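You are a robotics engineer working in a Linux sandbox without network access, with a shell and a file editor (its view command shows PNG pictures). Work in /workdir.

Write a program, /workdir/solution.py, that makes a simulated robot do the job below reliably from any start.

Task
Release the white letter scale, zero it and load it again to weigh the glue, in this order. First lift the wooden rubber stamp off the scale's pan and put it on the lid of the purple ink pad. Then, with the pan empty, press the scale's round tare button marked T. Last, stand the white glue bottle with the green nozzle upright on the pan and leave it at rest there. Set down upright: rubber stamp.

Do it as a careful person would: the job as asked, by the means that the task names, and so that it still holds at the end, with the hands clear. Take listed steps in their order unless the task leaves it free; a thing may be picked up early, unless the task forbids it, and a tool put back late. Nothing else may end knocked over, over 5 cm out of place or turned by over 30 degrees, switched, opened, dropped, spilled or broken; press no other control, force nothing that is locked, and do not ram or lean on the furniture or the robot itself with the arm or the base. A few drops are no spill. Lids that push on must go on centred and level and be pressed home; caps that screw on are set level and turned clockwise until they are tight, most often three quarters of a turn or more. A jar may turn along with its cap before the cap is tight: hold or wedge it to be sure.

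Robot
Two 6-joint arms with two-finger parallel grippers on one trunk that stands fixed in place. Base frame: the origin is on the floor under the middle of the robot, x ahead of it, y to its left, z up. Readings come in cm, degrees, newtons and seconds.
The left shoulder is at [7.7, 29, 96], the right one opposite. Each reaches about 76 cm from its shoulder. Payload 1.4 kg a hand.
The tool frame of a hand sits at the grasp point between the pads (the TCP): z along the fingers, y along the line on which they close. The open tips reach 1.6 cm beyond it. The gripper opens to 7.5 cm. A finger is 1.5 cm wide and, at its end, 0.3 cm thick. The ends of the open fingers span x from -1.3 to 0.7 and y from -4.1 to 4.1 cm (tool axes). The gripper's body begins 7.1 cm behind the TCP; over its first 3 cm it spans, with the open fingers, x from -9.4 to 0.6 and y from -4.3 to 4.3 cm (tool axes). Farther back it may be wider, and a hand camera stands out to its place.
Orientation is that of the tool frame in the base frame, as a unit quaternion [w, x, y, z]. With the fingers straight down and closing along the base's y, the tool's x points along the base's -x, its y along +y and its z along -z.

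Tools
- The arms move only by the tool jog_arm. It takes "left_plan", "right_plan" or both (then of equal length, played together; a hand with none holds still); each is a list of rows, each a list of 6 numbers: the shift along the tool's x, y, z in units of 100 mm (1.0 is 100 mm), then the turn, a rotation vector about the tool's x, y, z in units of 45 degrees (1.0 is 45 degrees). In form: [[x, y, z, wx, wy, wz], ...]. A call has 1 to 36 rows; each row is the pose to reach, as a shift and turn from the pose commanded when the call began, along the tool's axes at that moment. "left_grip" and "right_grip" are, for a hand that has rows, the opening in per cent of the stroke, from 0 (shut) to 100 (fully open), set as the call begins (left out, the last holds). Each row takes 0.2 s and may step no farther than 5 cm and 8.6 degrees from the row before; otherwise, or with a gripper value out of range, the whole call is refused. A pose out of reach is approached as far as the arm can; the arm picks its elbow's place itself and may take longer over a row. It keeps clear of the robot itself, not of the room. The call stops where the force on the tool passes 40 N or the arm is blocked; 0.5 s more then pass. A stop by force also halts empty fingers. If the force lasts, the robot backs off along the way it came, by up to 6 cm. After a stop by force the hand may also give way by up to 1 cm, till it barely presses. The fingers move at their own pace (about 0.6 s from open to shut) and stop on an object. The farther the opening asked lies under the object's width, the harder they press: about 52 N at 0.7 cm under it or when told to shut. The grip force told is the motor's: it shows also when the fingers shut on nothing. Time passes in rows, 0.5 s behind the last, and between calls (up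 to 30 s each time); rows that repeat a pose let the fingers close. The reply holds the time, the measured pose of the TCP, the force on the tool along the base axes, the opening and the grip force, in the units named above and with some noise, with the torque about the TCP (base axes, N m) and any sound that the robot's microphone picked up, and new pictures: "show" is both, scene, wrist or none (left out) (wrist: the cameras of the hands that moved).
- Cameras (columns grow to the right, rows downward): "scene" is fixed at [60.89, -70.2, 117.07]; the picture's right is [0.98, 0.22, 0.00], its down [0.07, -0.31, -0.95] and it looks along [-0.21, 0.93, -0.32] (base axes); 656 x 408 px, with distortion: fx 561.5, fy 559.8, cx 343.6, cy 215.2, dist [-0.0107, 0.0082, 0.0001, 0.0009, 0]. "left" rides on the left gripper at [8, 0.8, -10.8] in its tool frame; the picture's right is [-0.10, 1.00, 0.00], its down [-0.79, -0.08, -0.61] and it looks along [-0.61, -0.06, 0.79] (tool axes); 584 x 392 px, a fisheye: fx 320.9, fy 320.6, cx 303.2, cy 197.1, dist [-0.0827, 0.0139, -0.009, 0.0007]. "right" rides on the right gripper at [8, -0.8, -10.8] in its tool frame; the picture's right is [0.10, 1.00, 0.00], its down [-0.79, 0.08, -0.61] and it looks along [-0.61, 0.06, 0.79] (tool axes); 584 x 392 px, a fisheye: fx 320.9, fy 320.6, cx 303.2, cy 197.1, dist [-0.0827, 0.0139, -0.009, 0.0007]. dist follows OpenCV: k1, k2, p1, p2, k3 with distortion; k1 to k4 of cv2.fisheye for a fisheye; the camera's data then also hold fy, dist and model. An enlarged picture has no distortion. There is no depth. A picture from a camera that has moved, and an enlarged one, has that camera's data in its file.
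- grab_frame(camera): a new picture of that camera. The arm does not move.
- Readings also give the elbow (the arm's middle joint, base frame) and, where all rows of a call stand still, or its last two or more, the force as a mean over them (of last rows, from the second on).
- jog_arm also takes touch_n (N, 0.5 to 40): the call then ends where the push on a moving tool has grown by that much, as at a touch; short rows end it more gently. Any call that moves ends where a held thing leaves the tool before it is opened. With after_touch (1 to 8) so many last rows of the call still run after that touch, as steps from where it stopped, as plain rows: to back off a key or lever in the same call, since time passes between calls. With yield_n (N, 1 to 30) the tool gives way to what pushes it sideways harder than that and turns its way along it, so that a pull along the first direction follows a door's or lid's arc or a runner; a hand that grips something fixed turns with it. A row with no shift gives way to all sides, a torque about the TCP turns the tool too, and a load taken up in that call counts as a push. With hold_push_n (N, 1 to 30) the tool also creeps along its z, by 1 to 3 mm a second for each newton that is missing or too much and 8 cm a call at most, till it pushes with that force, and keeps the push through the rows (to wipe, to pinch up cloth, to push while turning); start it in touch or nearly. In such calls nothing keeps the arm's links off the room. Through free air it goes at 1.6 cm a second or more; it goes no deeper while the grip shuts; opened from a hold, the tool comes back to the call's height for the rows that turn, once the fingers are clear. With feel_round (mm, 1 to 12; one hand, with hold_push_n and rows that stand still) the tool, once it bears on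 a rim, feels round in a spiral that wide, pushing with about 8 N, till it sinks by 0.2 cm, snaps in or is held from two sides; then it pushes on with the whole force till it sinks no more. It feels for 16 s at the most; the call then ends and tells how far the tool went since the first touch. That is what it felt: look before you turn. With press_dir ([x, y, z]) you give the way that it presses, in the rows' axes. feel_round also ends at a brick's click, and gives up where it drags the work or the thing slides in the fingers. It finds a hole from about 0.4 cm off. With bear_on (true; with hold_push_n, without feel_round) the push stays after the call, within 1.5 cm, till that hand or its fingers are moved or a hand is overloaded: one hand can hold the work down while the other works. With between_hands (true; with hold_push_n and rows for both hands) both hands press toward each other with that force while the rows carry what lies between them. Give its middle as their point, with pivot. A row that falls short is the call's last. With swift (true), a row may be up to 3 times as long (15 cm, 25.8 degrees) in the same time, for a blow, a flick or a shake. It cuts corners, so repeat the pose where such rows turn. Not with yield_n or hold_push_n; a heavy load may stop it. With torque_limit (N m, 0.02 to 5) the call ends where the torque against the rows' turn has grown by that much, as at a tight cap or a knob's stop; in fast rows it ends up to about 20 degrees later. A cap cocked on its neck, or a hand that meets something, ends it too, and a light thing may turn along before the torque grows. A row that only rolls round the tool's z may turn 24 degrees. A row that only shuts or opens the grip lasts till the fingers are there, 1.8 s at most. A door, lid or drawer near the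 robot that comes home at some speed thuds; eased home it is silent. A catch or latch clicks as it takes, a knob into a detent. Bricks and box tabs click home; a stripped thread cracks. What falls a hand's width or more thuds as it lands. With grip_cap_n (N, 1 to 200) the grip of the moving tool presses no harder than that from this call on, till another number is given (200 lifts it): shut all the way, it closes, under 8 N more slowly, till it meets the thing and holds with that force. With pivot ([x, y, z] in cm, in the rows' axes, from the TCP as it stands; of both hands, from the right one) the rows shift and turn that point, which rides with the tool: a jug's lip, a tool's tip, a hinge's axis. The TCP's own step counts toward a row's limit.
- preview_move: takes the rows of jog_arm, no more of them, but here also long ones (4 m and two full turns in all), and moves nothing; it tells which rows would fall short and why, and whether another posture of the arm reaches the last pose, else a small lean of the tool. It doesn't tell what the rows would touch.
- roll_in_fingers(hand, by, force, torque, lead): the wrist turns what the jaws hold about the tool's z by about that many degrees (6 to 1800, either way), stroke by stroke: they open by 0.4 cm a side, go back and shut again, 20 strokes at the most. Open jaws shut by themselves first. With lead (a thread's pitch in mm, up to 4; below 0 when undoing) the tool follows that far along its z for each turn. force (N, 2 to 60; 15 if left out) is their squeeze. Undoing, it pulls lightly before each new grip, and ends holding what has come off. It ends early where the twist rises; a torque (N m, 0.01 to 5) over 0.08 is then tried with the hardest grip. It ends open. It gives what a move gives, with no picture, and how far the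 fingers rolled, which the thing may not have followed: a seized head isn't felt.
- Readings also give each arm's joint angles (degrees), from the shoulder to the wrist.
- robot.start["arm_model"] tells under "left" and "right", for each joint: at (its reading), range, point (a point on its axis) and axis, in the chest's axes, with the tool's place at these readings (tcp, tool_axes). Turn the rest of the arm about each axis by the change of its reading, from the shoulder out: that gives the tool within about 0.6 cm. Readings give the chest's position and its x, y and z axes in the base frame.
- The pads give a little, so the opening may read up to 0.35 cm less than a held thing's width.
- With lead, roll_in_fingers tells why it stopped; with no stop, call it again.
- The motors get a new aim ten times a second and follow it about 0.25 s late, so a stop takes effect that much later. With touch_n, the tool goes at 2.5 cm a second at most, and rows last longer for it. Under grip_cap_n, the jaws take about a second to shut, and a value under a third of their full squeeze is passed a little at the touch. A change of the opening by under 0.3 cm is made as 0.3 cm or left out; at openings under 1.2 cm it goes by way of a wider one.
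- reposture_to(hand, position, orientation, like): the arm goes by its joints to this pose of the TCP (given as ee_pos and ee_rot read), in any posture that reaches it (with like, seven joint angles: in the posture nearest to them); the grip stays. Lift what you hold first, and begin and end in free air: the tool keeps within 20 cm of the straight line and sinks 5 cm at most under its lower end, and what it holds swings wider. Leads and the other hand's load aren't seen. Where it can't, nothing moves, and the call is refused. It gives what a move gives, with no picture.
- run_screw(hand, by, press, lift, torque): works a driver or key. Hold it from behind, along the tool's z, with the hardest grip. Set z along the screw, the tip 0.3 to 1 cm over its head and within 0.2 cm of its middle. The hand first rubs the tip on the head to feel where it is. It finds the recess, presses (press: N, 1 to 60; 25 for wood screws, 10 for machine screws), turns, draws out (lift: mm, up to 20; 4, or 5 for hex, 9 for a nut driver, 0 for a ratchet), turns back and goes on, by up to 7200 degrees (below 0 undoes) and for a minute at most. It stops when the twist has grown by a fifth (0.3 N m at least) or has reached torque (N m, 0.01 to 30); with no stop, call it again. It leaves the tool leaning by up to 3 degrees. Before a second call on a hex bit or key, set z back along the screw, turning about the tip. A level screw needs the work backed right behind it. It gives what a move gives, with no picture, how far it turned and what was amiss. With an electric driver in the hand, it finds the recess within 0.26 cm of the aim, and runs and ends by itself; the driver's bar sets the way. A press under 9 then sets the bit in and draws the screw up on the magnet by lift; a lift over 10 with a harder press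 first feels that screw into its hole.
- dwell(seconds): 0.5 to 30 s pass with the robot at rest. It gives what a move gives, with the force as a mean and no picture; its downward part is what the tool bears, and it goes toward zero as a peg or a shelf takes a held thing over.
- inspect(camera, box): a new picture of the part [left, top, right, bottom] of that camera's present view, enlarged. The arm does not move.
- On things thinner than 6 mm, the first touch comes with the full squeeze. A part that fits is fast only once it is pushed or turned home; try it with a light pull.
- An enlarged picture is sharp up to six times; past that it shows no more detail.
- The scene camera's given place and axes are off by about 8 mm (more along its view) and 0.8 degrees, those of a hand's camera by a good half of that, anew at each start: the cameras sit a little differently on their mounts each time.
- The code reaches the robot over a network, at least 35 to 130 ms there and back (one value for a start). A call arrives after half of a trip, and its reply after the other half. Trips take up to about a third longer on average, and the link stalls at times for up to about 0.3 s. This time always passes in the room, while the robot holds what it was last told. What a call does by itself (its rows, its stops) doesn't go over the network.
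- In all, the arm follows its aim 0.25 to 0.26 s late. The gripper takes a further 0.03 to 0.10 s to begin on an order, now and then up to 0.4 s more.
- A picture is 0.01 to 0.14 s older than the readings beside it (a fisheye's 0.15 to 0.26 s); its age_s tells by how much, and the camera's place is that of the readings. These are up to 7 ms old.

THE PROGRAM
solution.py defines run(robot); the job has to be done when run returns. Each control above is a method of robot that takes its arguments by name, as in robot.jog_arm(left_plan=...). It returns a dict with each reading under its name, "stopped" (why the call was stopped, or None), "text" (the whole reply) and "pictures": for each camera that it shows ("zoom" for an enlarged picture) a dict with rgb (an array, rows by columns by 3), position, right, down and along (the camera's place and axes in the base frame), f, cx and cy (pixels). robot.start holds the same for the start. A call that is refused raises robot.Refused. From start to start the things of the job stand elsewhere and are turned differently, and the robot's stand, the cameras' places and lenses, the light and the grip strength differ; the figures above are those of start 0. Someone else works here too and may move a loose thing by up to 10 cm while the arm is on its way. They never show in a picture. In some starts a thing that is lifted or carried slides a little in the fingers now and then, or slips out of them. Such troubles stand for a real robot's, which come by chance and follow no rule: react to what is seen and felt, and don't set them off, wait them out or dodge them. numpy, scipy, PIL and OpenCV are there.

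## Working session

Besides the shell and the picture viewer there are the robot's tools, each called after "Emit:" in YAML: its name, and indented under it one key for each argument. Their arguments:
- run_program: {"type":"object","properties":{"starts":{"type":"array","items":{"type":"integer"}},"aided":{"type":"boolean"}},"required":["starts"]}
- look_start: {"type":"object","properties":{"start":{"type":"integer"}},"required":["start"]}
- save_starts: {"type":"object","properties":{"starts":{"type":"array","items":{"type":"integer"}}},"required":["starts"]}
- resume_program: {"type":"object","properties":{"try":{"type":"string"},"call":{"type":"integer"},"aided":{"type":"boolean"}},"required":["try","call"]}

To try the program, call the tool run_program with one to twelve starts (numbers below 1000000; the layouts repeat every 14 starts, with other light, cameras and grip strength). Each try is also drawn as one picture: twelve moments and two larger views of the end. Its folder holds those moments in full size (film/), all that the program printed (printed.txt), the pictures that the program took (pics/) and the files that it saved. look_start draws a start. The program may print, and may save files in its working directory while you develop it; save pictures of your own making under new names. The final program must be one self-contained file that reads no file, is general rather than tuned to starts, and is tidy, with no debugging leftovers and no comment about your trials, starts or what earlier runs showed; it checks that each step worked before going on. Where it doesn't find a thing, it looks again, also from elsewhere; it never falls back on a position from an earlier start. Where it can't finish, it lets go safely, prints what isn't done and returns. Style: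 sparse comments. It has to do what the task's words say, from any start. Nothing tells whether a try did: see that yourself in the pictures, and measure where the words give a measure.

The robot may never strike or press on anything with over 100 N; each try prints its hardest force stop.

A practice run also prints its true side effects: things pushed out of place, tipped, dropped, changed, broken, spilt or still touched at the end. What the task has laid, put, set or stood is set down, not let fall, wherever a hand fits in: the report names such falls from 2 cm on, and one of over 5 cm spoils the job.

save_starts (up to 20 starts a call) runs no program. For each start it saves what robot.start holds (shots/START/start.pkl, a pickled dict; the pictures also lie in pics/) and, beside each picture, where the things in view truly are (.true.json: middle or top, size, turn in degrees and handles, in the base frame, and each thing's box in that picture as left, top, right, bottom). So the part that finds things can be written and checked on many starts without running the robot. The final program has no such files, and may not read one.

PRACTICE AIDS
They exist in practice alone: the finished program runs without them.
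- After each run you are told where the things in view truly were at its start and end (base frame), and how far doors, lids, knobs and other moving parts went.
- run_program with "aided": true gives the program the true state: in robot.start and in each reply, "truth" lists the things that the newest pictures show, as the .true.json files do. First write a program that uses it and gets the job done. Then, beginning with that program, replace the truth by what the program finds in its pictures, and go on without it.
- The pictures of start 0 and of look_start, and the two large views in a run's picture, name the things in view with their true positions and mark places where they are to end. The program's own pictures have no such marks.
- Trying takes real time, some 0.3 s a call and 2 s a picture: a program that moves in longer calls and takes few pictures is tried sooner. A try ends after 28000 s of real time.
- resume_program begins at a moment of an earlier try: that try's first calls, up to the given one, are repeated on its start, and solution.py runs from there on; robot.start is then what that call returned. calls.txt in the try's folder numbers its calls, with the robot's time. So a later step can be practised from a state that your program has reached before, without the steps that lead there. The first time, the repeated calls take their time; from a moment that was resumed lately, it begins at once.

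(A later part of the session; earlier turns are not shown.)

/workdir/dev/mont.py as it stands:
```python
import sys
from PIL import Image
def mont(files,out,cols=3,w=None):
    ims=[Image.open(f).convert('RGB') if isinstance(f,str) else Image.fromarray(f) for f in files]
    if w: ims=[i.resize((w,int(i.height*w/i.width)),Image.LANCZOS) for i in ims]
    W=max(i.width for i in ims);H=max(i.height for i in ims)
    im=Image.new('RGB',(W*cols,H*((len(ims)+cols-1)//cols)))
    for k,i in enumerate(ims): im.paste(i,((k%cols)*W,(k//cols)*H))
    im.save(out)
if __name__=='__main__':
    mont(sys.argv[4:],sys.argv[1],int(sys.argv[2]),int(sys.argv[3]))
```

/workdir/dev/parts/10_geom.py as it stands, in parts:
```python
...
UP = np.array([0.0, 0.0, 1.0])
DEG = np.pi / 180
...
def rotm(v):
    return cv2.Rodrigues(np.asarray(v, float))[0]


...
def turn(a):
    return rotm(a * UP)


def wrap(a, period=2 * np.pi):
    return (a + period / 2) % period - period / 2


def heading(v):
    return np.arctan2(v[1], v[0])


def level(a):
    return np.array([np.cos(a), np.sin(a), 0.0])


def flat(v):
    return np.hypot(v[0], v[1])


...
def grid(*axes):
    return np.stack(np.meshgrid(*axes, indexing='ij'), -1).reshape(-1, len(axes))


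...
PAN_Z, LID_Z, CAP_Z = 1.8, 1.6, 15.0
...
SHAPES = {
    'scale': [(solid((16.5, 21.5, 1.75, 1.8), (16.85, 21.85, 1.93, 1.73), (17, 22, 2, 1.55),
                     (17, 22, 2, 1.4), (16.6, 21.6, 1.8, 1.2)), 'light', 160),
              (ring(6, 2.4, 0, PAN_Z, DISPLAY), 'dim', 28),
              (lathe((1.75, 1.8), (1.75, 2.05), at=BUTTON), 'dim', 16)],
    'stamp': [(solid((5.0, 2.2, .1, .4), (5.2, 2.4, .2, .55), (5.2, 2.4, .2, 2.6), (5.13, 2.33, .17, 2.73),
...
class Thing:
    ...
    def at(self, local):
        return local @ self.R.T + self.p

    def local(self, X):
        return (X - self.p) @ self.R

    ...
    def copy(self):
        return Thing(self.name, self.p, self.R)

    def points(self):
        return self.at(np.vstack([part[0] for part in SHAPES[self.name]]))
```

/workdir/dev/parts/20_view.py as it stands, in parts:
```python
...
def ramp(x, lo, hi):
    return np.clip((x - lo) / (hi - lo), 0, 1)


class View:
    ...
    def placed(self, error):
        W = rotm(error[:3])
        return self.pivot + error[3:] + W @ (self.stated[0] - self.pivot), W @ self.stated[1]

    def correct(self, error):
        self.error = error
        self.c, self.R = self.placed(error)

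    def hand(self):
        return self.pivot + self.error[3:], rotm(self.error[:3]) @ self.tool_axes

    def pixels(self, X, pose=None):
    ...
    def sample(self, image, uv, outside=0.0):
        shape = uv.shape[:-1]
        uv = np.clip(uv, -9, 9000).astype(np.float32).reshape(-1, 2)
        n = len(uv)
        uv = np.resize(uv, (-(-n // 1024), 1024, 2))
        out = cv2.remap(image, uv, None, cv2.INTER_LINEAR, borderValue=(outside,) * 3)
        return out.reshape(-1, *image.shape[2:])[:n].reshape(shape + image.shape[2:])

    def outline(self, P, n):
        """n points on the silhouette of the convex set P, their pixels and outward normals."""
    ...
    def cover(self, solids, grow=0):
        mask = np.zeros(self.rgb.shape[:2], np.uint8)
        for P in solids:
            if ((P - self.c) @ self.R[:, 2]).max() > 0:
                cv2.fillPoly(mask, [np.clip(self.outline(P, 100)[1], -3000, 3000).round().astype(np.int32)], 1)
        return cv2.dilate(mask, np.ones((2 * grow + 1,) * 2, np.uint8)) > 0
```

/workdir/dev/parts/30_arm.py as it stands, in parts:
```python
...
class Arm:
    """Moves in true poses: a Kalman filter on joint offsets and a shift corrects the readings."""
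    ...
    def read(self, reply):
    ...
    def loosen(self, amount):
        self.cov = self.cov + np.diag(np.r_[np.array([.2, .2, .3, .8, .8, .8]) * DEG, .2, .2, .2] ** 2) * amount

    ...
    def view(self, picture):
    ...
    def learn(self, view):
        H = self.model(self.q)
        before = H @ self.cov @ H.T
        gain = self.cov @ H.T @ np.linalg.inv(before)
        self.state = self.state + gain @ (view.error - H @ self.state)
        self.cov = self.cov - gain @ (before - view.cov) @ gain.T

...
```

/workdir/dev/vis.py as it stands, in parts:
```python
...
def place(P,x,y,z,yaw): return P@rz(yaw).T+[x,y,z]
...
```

View /workdir/dev/a.png

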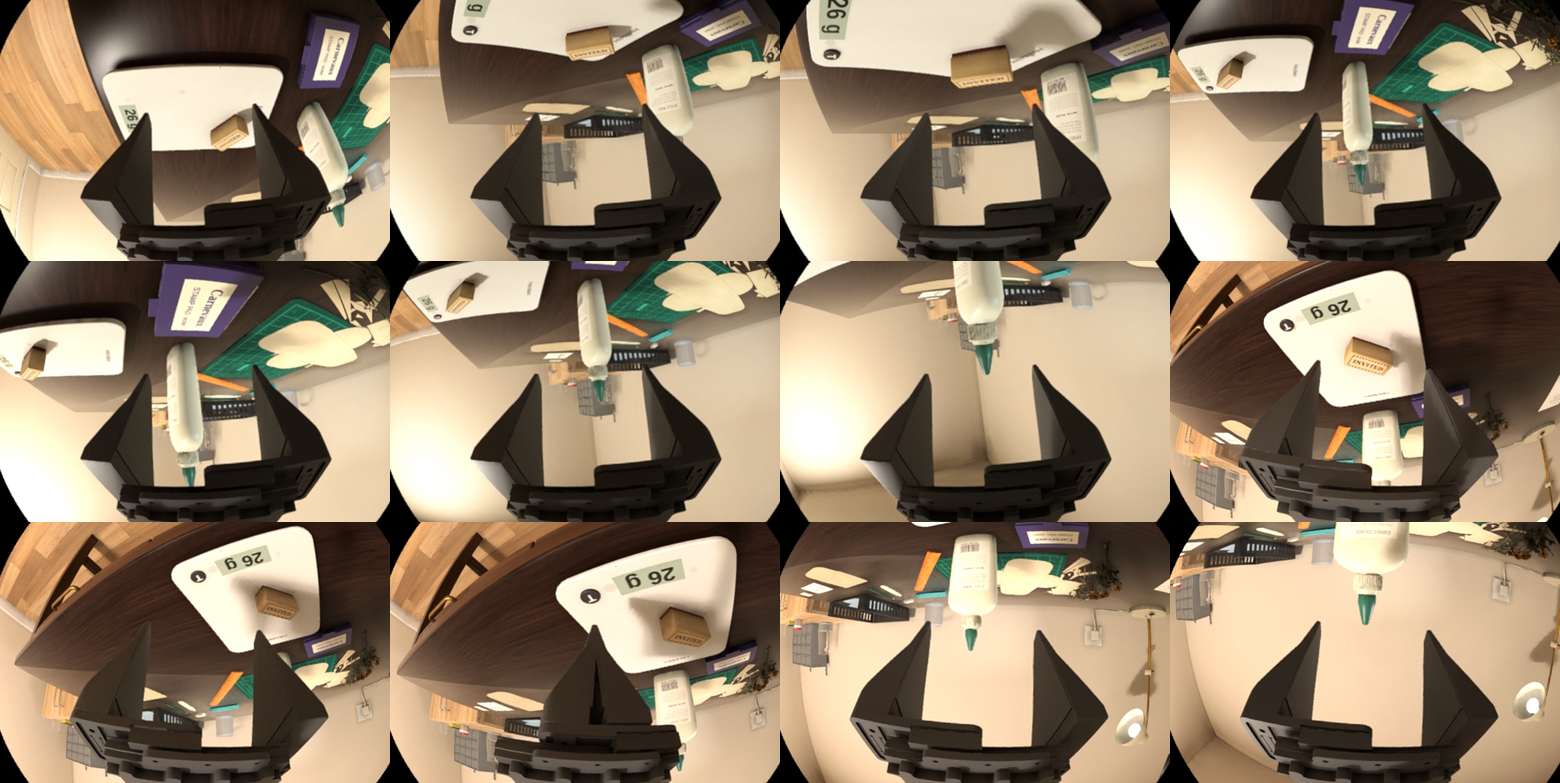

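```bash
cd /workdir
cat > dev/parts/22_fit.py <<'E'

def gripper_solids(width):
    """Convex pieces of the hand in tool axes: two fingers, body, motor, camera."""
    def box(x, y, z):
        return grid(np.array(x, float), np.array(y, float), np.array(z, float))

    def finger(s):
        y = s * width / 2
        return np.vstack([box([-.6, .2], [y, y + s * .3], [1.6]), box([-1.3, .7], [y, y + s * .5], [.3]),
                          box([-8.6, 1.0], [y, y + s * 2.4], [-6.2]), box([-8.6, .8], [y, y + s * 2.0], [-7.1])])

    return [finger(1), finger(-1), box([-9.4, .8], [-4.5, 4.5], [-6.2, -10.1]),
            box([-7.5, -1.3], [-3.1, 3.1], [-10.1, -26]), box([7.3, 10.7], [-1.9, 1.9], [-10.4, -13.8])]


def colour_map(view, name):
    if name not in view.maps:
        r, g, b = np.moveaxis(view.rgb.astype(np.float32) / view.white.astype(np.float32), -1, 0)
        least, mean = np.minimum(np.minimum(r, g), b), (r + g + b) / 3
        if name in ('light', 'pale'):
            m = np.minimum(least, 1.2)
        elif name == 'dim':
            m = 1 - np.minimum(least, 1.2)
        elif name == 'purple':
            m = ramp((b - g) / (b + g + .08), .02, .16) * ramp((r - g) / (r + g + .08), -.16, -.06)
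        elif name == 'green':
            m = ramp((g - r) / (g + r + .08), .05, .25)
        elif name == 'red':
            m = ramp((r - g) / (r + g + .08), .2, .35)
        else:
            m = (ramp((g - b) / (g + b + .05), .05, .17) * ramp(mean, .1, .22)
                 * ramp((r - g) / (r + g + .05), -.06, 0) * (1 - colour_map(view, 'red')))
        view.maps[name] = m.astype(np.float32)
    return view.maps[name]


def hidden(view):
    """Where the picture shows the camera's own hand or lies outside the lens's circle."""
    if 'hidden' not in view.maps:
        mask = np.zeros(view.rgb.shape[:2], bool)
        if view.arm:
            p, R = view.hand()
            mask = view.cover([p + P @ R.T for P in gripper_solids(view.width)[:3]], 5 if view.arm.calibrated else 12)
            black = (view.rgb.max(-1) < 6).astype(np.uint8)
            rows, cols = np.indices(mask.shape)
            rim = np.hypot(cols - view.picture['cx'], rows - view.picture['cy']) > .8 * view.picture['f']
            if view.picture.get('model') == 'fisheye':
                mask |= rim & (cv2.dilate(black, np.ones((11, 11), np.uint8)) > 0)
        view.maps['hidden'] = mask
    return view.maps['hidden']


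def blocked(view, thing, others):
    """1 where thing's outline can't be trusted: behind the hand or against another thing."""
    def hides(other):
        if thing.name in ('scale', 'pad'):
            return other.name in ('stamp', 'bottle')
        return other.name in ('stamp', 'bottle') and flat(other.p - view.c) < flat(thing.p - view.c)

    solids = [o.points() for o in others if o.name != thing.name and hides(o)]
    return (hidden(view) | view.cover(solids, 3)).astype(np.float32)


STEP = {'light': .15, 'dim': .08, 'pale': .15, 'wood': .3, 'purple': .3, 'green': .3}


def find_edges(view, name, uv, normals, reach):
    """Offset along each normal to the best step down of the colour map, and whether there is one."""
    t = np.arange(-reach - 2, reach + 2.01, .5)
    profile = view.sample(colour_map(view, name), uv[:, None] + t[:, None] * normals[:, None], np.nan)
    drop = np.nan_to_num(profile[:, :-6] - profile[:, 6:])
    a, b, c, t = drop[:, :-2], drop[:, 1:-1], drop[:, 2:], t[4:-4]
    worth = np.where((b >= a) & (b >= c), np.minimum(b, 2.5 * STEP[name]) + .1 * b, 0)
    k = np.argmax(worth * (1 - .5 * (t / (reach + 1)) ** 2), 1)
    a, b, c, worth = (m[np.arange(len(k)), k] for m in (a, b, c, worth))
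    return t[k] + .25 * np.clip((a - c) / (a - 2 * b + c - 1e-9), -1, 1), worth > STEP[name]


FIXED = np.zeros(6)
ON_TOP = np.array([0, 0, 20 * DEG, 3, 3, .03])
LOOSE = np.array([10 * DEG, 10 * DEG, 20 * DEG, 2, 2, 2])


def fit(view, things, others=(), reaches=(12, 8, 5, 3, 2), prior=None):
    """Fit the camera and things [(thing, spread of turn and shift)] to the picture's edges, in place.

    Each thing gets agree (share of its visible outline that lies on an edge) and seen (visible share).
    """
    mean, cov = prior or (view.error, view.cov)
    starts = [thing.copy() for thing, _ in things]
    info = np.zeros((6 + 6 * len(things),) * 2)
    info[:6, :6] = np.linalg.inv(cov)
    info[6:, 6:] = np.diag(1 / np.maximum(np.concatenate([s for _, s in things]), 1e-4) ** 2)
    x = np.r_[view.error - mean, np.zeros(6 * len(things))]
    free = np.flatnonzero(np.r_[np.ones(6), np.concatenate([s for _, s in things])])
    info = info[np.ix_(free, free)]
    everything = [t for t, _ in things] + [o for o in others if all(o.name != t.name for t, _ in things)]

    def moved(x, i):
        d = x[6 + 6 * i:12 + 6 * i]
        return Thing(starts[i].name, starts[i].p + d[3:], rotm(d[:3]) @ starts[i].R)

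    def misfit(x):
        camera = view.placed(mean + x[:6])
        return np.concatenate([((view.pixels(moved(x, i).at(P), camera) - uv) * normals).sum(1)
                               for i, (P, uv, normals, _, _) in enumerate(marks)])

    for reach in reaches:
        marks = []
        for thing, _ in things:
            mask, rows, visible = blocked(view, thing, everything), [], 0
            for P, name, n in SHAPES[thing.name]:
                X, uv, normals = view.outline(thing.at(P), n)
                shown = view.sample(mask, uv + 3 * normals, 1.0) + view.sample(mask, uv - 3 * normals, 1.0) == 0
                offset, ok = find_edges(view, name, uv, normals, reach)
                visible += (shown & ok).sum() if name == 'pale' else shown.sum()
                rows.append(np.c_[thing.local(X), uv + offset[:, None] * normals, normals][shown & ok])
            rows = np.vstack(rows)
            marks.append((rows[:, :3], rows[:, 3:5], rows[:, 5:], visible, sum(p[2] for p in SHAPES[thing.name])))
        for _ in range(3):
            r = misfit(x)
            J = np.column_stack([(misfit(x + 1e-4 * np.eye(len(x))[k]) - r) / 1e-4 for k in free])
            w = 1 / (1 + (r / max(.7, reach / 3)) ** 2) ** 2 / max(1.5, reach) ** 2
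            total = J.T @ (w[:, None] * J) + info
            x[free] -= np.linalg.solve(total, J.T @ (w * r) + info @ x[free])
        view.correct(mean + x[:6])
        for i, (thing, _) in enumerate(things):
            thing.p, thing.R = moved(x, i).p, moved(x, i).R
    view.cov = np.linalg.inv(total)[:6, :6]
    close = np.split(np.abs(misfit(x)) < 1.3, np.cumsum([len(m[0]) for m in marks]))
    for (thing, _), hits, (_, _, _, visible, count) in zip(things, close, marks):
        thing.agree, thing.seen = hits.sum() / max(visible, 1), visible / count
    view.surprise = np.sqrt(x[:6] @ info[:6, :6] @ x[:6])


def take_white(view, scale, others=()):
    """Take the scale's top as the picture's white."""
    uv = view.pixels(scale.at(grid(np.arange(-7, 7.1, 1), np.arange(-6, 9.1, 1), [PAN_Z])))
    uv = uv[view.sample(blocked(view, scale, others), uv, 1.0) == 0]
    if len(uv) < 20:
        return False
    colours = view.sample(view.rgb, uv).astype(float)
    order = np.argsort(colours.sum(1))
    view.white = np.maximum(np.median(colours[order[len(order) // 3:]], axis=0), 20)
    view.maps = {k: m for k, m in view.maps.items() if k == 'hidden'}
    return True

E
cat > dev/off.py <<'E'
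import glob,pickle,json,sys,time
import numpy as np
np.set_printoptions(precision=2,suppress=True,linewidth=170)
exec(''.join(open(f).read() for f in sorted(glob.glob('/workdir/dev/parts/[123]*.py'))))
from mont import mont
class Fake:
    def __init__(s,start): s.start=start
def draw(v,things,grip=False,img=None,col=(255,0,255)):
    img=v.rgb.copy() if img is None else img
    S=[t.at(P) for t in things for P,_,_ in SHAPES[t.name]]
    if grip and v.arm: p,R=v.hand();S+=[p+P@R.T for P in gripper_solids(v.width)[:3]]
    for P in S:
        for p in v.outline(P,70)[1]:
            if abs(p).max()<3000: cv2.circle(img,(int(p[0]*16),int(p[1]*16)),12,col,-1,cv2.LINE_AA,4)
    return img
def logs():
    for f in sorted(glob.glob('/workdir/runs/004_start*/log.pkl')): yield int(f.split('start')[1].split('/')[0]),pickle.load(open(f,'rb'))
def setq(a,l):
    a.loosen(np.abs(l['q']-a.q).max()+.1);a.q=l['q'];a.width=l['width']
def shot_truth(s):
    T={}
    for c in ['scene','left','right']:
        for t in json.load(open(f'/workdir/shots/{s}/pics/000_{c}.true.json'))['things']: T.setdefault(t['name'],t)
    return {n:Thing(n,T[m]['centre'][:2]+[T[m]['foot_top_z'][0]],turn(T[m]['yaw']*DEG)) for n,m in {'scale':'letter scale','stamp':'rubber stamp','pad':'ink pad','bottle':'glue bottle'}.items()}
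E
cat > dev/t5.py <<'E'
from off import *
out=[];keep=[]
for s,d in logs():
    A={h:Arm(Fake(d['start']),h) for h in('left','right')};white={}
    line=[]
    for l in d['log']:
        a=A[l['hand']];setq(a,l);v=a.view(l['pic']);T={n:Thing(n,*x) for n,x in l['things'].items()}
        if a.hand in white: v.white=white[a.hand]
        if l['tag'] in('tips','nozzle'): keep.append((s,l['tag'],v,T));continue
        if take_white(v,T['scale'],T.values()): white[a.hand]=v.white
        e0=v.error.copy()
        fit(v,[(T[n],FIXED) for n in (['scale','pad']+['bottle']*('bottle' in l['tag']))],T.values(),reaches=(30,20,12,8,5,3,2) if l['tag']=='survey' else (12,8,5,3,2));a.learn(v)
        if l['tag']=='survey': line.append(f"\n {s} {a.hand} {np.degrees(v.error[:3]).round(1)} {v.error[3:].round(1)}")
        de=v.error-e0
        line.append(f"{np.degrees(np.linalg.norm(de[:3])):.1f}/{np.linalg.norm(de[3:]):.1f}/{T['scale'].agree:.1f}")
        keep.append((s,l['tag'],v,T))
        if s in(9,) and a.hand=='left' and l['tag']!='pad far': out.append(draw(v,T.values(),True))
    print(*line,end='')
pickle.dump(keep,open('keep.pkl','wb'))
mont(out,'a.png',3,520)
E
cd dev; time python3 t5.py
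```

```text
 10 left [-1.6 -1.1  3.3] [-0.   0.1  0. ] 3.8/0.1/0.9 0.7/0.2/0.9 0.2/0.4/1.0 1.2/0.5/1.0 0.6/0.2/0.9 0.3/0.1/1.0 0.3/0.1/0.0 
 10 right [ 0.2 -0.2 -3. ] [-0.5 -0.2  0.3] 3.0/0.6/1.0 0.5/0.5/1.0 0.1/0.1/0.9 0.9/0.5/0.9 0.4/0.2/0.0
 11 left [ 3.2  1.1 -0.3] [ 0.3  0.2 -0.9] 3.4/1.0/0.9 0.5/0.4/0.9 0.0/0.2/0.8 0.6/0.4/1.0 0.3/0.2/1.0 0.3/0.2/1.0 0.4/0.2/1.0 
 11 right [-1.9  2.2  1.8] [ 0.2 -0.9  0. ] 3.4/0.9/1.0 0.3/0.3/1.0 0.1/0.1/0.8 0.6/0.3/0.2 0.4/0.3/0.0
 12 left [ 0.8 -2.7 -1. ] [ 0.  -0.1  0.1] 3.0/0.1/0.7 0.6/0.5/1.0 0.4/0.3/1.0 0.7/0.4/0.9 0.4/0.1/0.9 0.3/0.1/1.0 0.2/0.1/0.0 
 12 right [ 1.5  0.6 -0.6] [-0.4  0.2  0.4] 1.7/0.6/1.0 0.4/0.3/1.0 0.6/0.4/0.8 1.1/0.6/0.2 0.4/0.2/0.0
 2 left [0.5 2.4 0.1] [-0.   1.2 -0.4] 2.4/1.2/0.8 0.5/0.1/0.8 0.3/0.2/0.7 0.5/0.3/0.8 0.1/0.2/0.8 0.5/0.2/1.0 0.2/0.1/0.0 
 2 right [-1.3 -0.6  1.9] [ 0.7  0.4 -0.2] 2.4/0.8/1.0 0.4/0.2/1.0 0.1/0.1/1.0 0.5/0.2/0.8 0.5/0.3/0.0
 4 left [ 0.3 -2.  -0.8] [-0.2  0.7  0.5] 2.2/0.9/0.9 0.9/0.6/0.8 0.3/0.3/0.7 0.6/0.4/0.9 0.2/0.1/0.9 0.4/0.2/0.9 0.5/0.3/1.0 
 4 right [ 2.3 -0.3 -0.7] [0.  0.6 0.8] 2.4/1.0/0.8 3.1/0.6/1.0 0.3/0.2/0.9 0.8/0.4/1.0 0.3/0.2/0.0
 5 left [ 1.  -2.6  0.3] [-0.1 -0.6  0.6] 2.8/0.8/0.9 0.8/0.1/1.0 0.2/0.3/0.9 0.6/0.5/1.0 0.1/0.2/0.9 0.2/0.1/1.0 0.2/0.1/0.0 
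 5 right [ 2.4 -0.8 -4.1] [-0.6  0.3  0.5] 4.8/0.8/1.0 0.5/0.3/1.0 0.3/0.1/0.9 0.7/0.3/0.0 0.2/0.1/0.0
 8 left [0.7 3.  3.2] [ 0.3  0.  -0.7] 4.4/0.7/1.0 1.0/0.6/0.8 0.4/0.2/0.7 0.5/0.2/1.0 0.5/0.2/1.0 0.4/0.2/1.0 0.3/0.2/0.0 
 8 right [ 0.2 -2.1 -0.2] [-0.9  0.   1.1] 2.1/1.4/1.0 0.4/0.3/1.0 0.2/0.1/1.0 0.5/0.2/0.0 0.1/0.1/0.0
 9 left [0.5 1.4 2.8] [-0.2  0.7 -0.8] 3.2/1.1/0.9 0.7/0.4/0.8 0.2/0.1/0.9 0.8/0.4/0.8 0.5/0.2/1.0 0.4/0.2/1.0 0.2/0.1/1.0 
 9 right [-1.3  1.9 -1.5] [-0.2 -0.3  0.2] 2.8/0.4/1.0 0.5/0.3/1.0 0.3/0.1/0.8 0.5/0.4/0.6 0.3/0.2/0.0
real	0m9.528s
user	0m7.728s
sys	0m1.657s
```

View /workdir/dev/a.png

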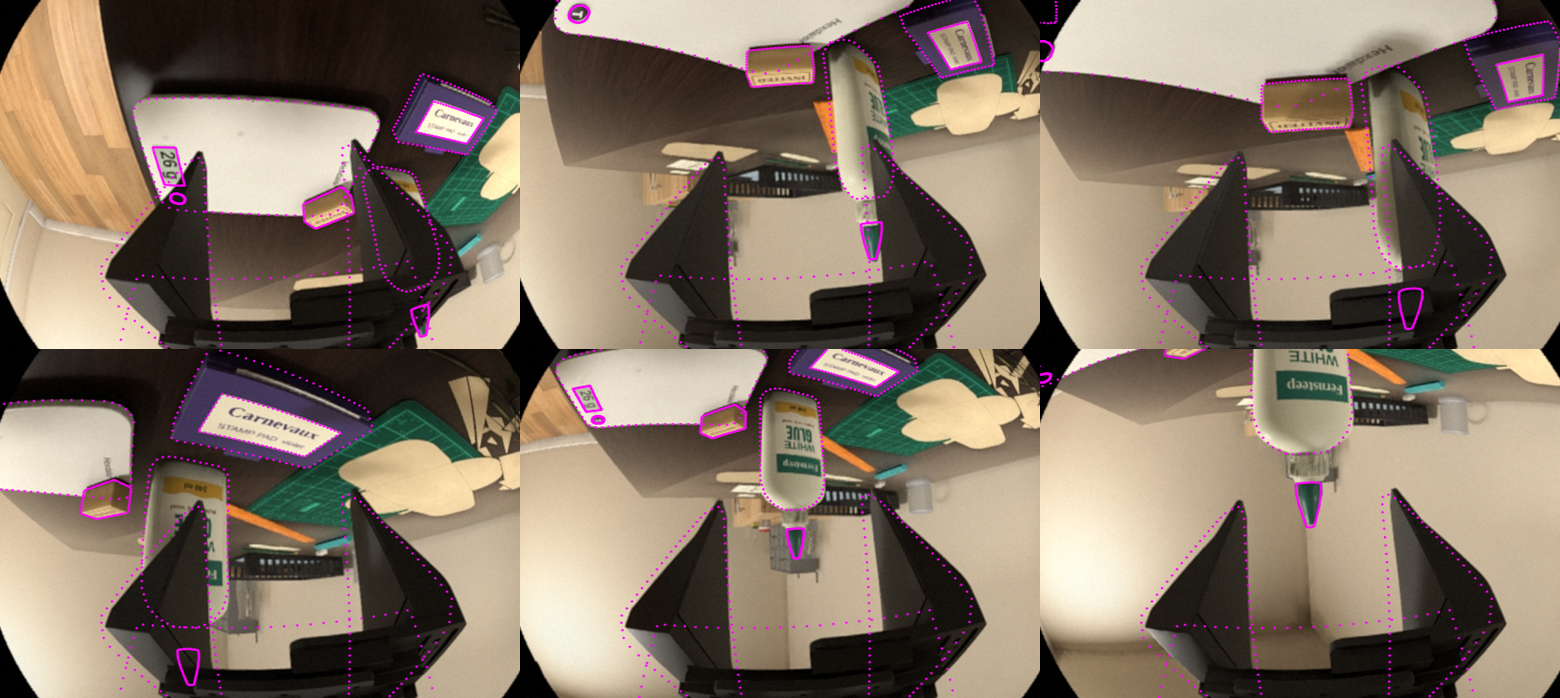

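```bash
cd /workdir
cd dev; cat > t6.py <<'E'
from off import *
keep=pickle.load(open('keep.pkl','rb'))
o=[]
for s,tag,v,T in keep:
    if tag=='tips' and len(o)<4 and s in(10,2,4): o.append(v.rgb)
print(o[0].shape)
n=0
for s,tag,v,T in keep:
    if tag=='nozzle' and n<4 and s in(9,12): o.append(draw(v,[T['bottle']]));n+=1
for s,tag,v,T in keep:
    if tag=='stamp far' and s in(2,8,11,12):
        m=np.dstack([colour_map(v,k) for k in('wood','green','purple')]);o.append(np.vstack([v.rgb[:200],(m[:200]*255).astype(np.uint8)]))
mont(o,'a.png',4,380)
E
python3 t6.py
```

```text
(584, 584, 3)
```

View /workdir/dev/a.png

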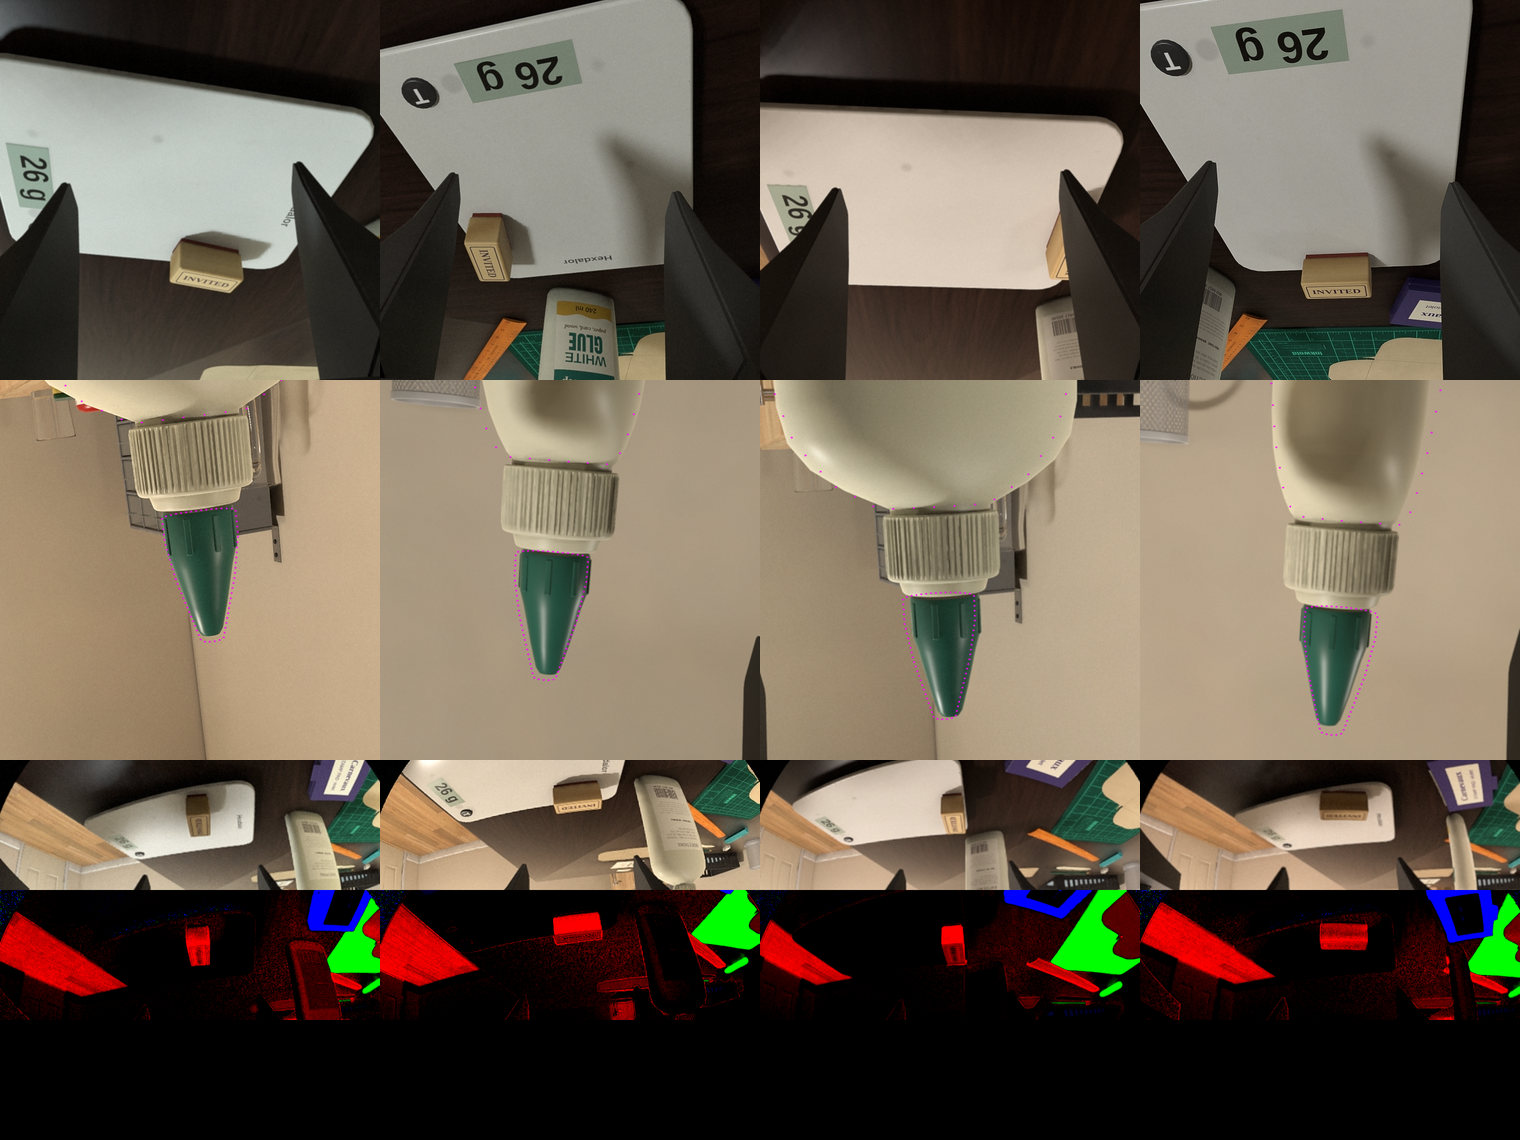

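```bash
cd /workdir/dev; cat > t7.py <<'E'
from off import *
keep=pickle.load(open('keep.pkl','rb'))
def rect(v,o,e1,e2,a,b,k):
    gx,gy=np.meshgrid(np.arange(a[0],a[1],1/k),np.arange(b[1],b[0],-1/k));G=o+gx[...,None]*e1+gy[...,None]*e2
    return v.sample(v.rgb,v.pixels(G))
def lines(im,a,b,k,st=1):
    for x in np.arange(np.ceil(a[0]),a[1],st):
        cv2.line(im,(int((x-a[0])*k),0),(int((x-a[0])*k),2000),(255,0,0) if x==0 else (0,160,255),1);cv2.putText(im,'%g'%x,(int((x-a[0])*k)+2,12),0,.4,(255,0,255))
    for y in np.arange(np.ceil(b[0]),b[1],st):
        cv2.line(im,(0,int((b[1]-y)*k)),(2000,int((b[1]-y)*k)),(255,0,0) if y==0 else (0,160,255),1);cv2.putText(im,'%g'%y,(2,int((b[1]-y)*k)-2),0,.4,(255,0,255))
    return im
o=[];prof=[]
for s,tag,v,T in keep:
    if tag=='nozzle':
        b=T['bottle'];az=heading(b.p-v.c);e=level(az-np.pi/2)
        g=rect(type('V',(),dict(sample=v.sample,pixels=v.pixels,rgb=colour_map(v,'green')))(),b.p,e,UP,(-2,2),(15.5,20.5),100)>.5
        g=cv2.morphologyEx(g.astype(np.uint8),cv2.MORPH_CLOSE,np.ones((15,15)))>0
        w=g.sum(1)/100;rows=np.flatnonzero(w>.2);top,bot=20.5-rows[0]/100,20.5-rows[-1]/100
        prof.append([top,bot,v.c[2]-76]+[w[rows[0]+k] for k in(15,50,100,150,200,250,280)])
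        rel=np.degrees(wrap(b.yaw-az,np.pi))
        if len(o)<2 and abs(rel)>75 or 2<=len(o)<4 and abs(rel)<15: print(s,rel,v.c-b.p);o.append(lines(rect(v,b.p,e,UP,(-4.5,4.5),(10,20),45),(-4.5,4.5),(10,20),45))
print(np.median(prof,0),np.std(prof,0))
mont(o,'a.png',4)
E
python3 t7.py
```

```text
2 -77.63732410545855 [-17.07  11.24  13.47]
4 -75.65920974626037 [-18.42 -10.92  15.03]
5 -2.9201197736397835 [-16.43 -12.8   14.65]
8 -2.594654936827697 [-18.86   6.28  13.74]
[19.58 16.43 14.13  0.55  0.72  0.85  1.06  1.33  1.66  1.73] [0.31 0.51 0.63 0.09 0.09 0.13 0.16 0.12 0.41 0.42]
```

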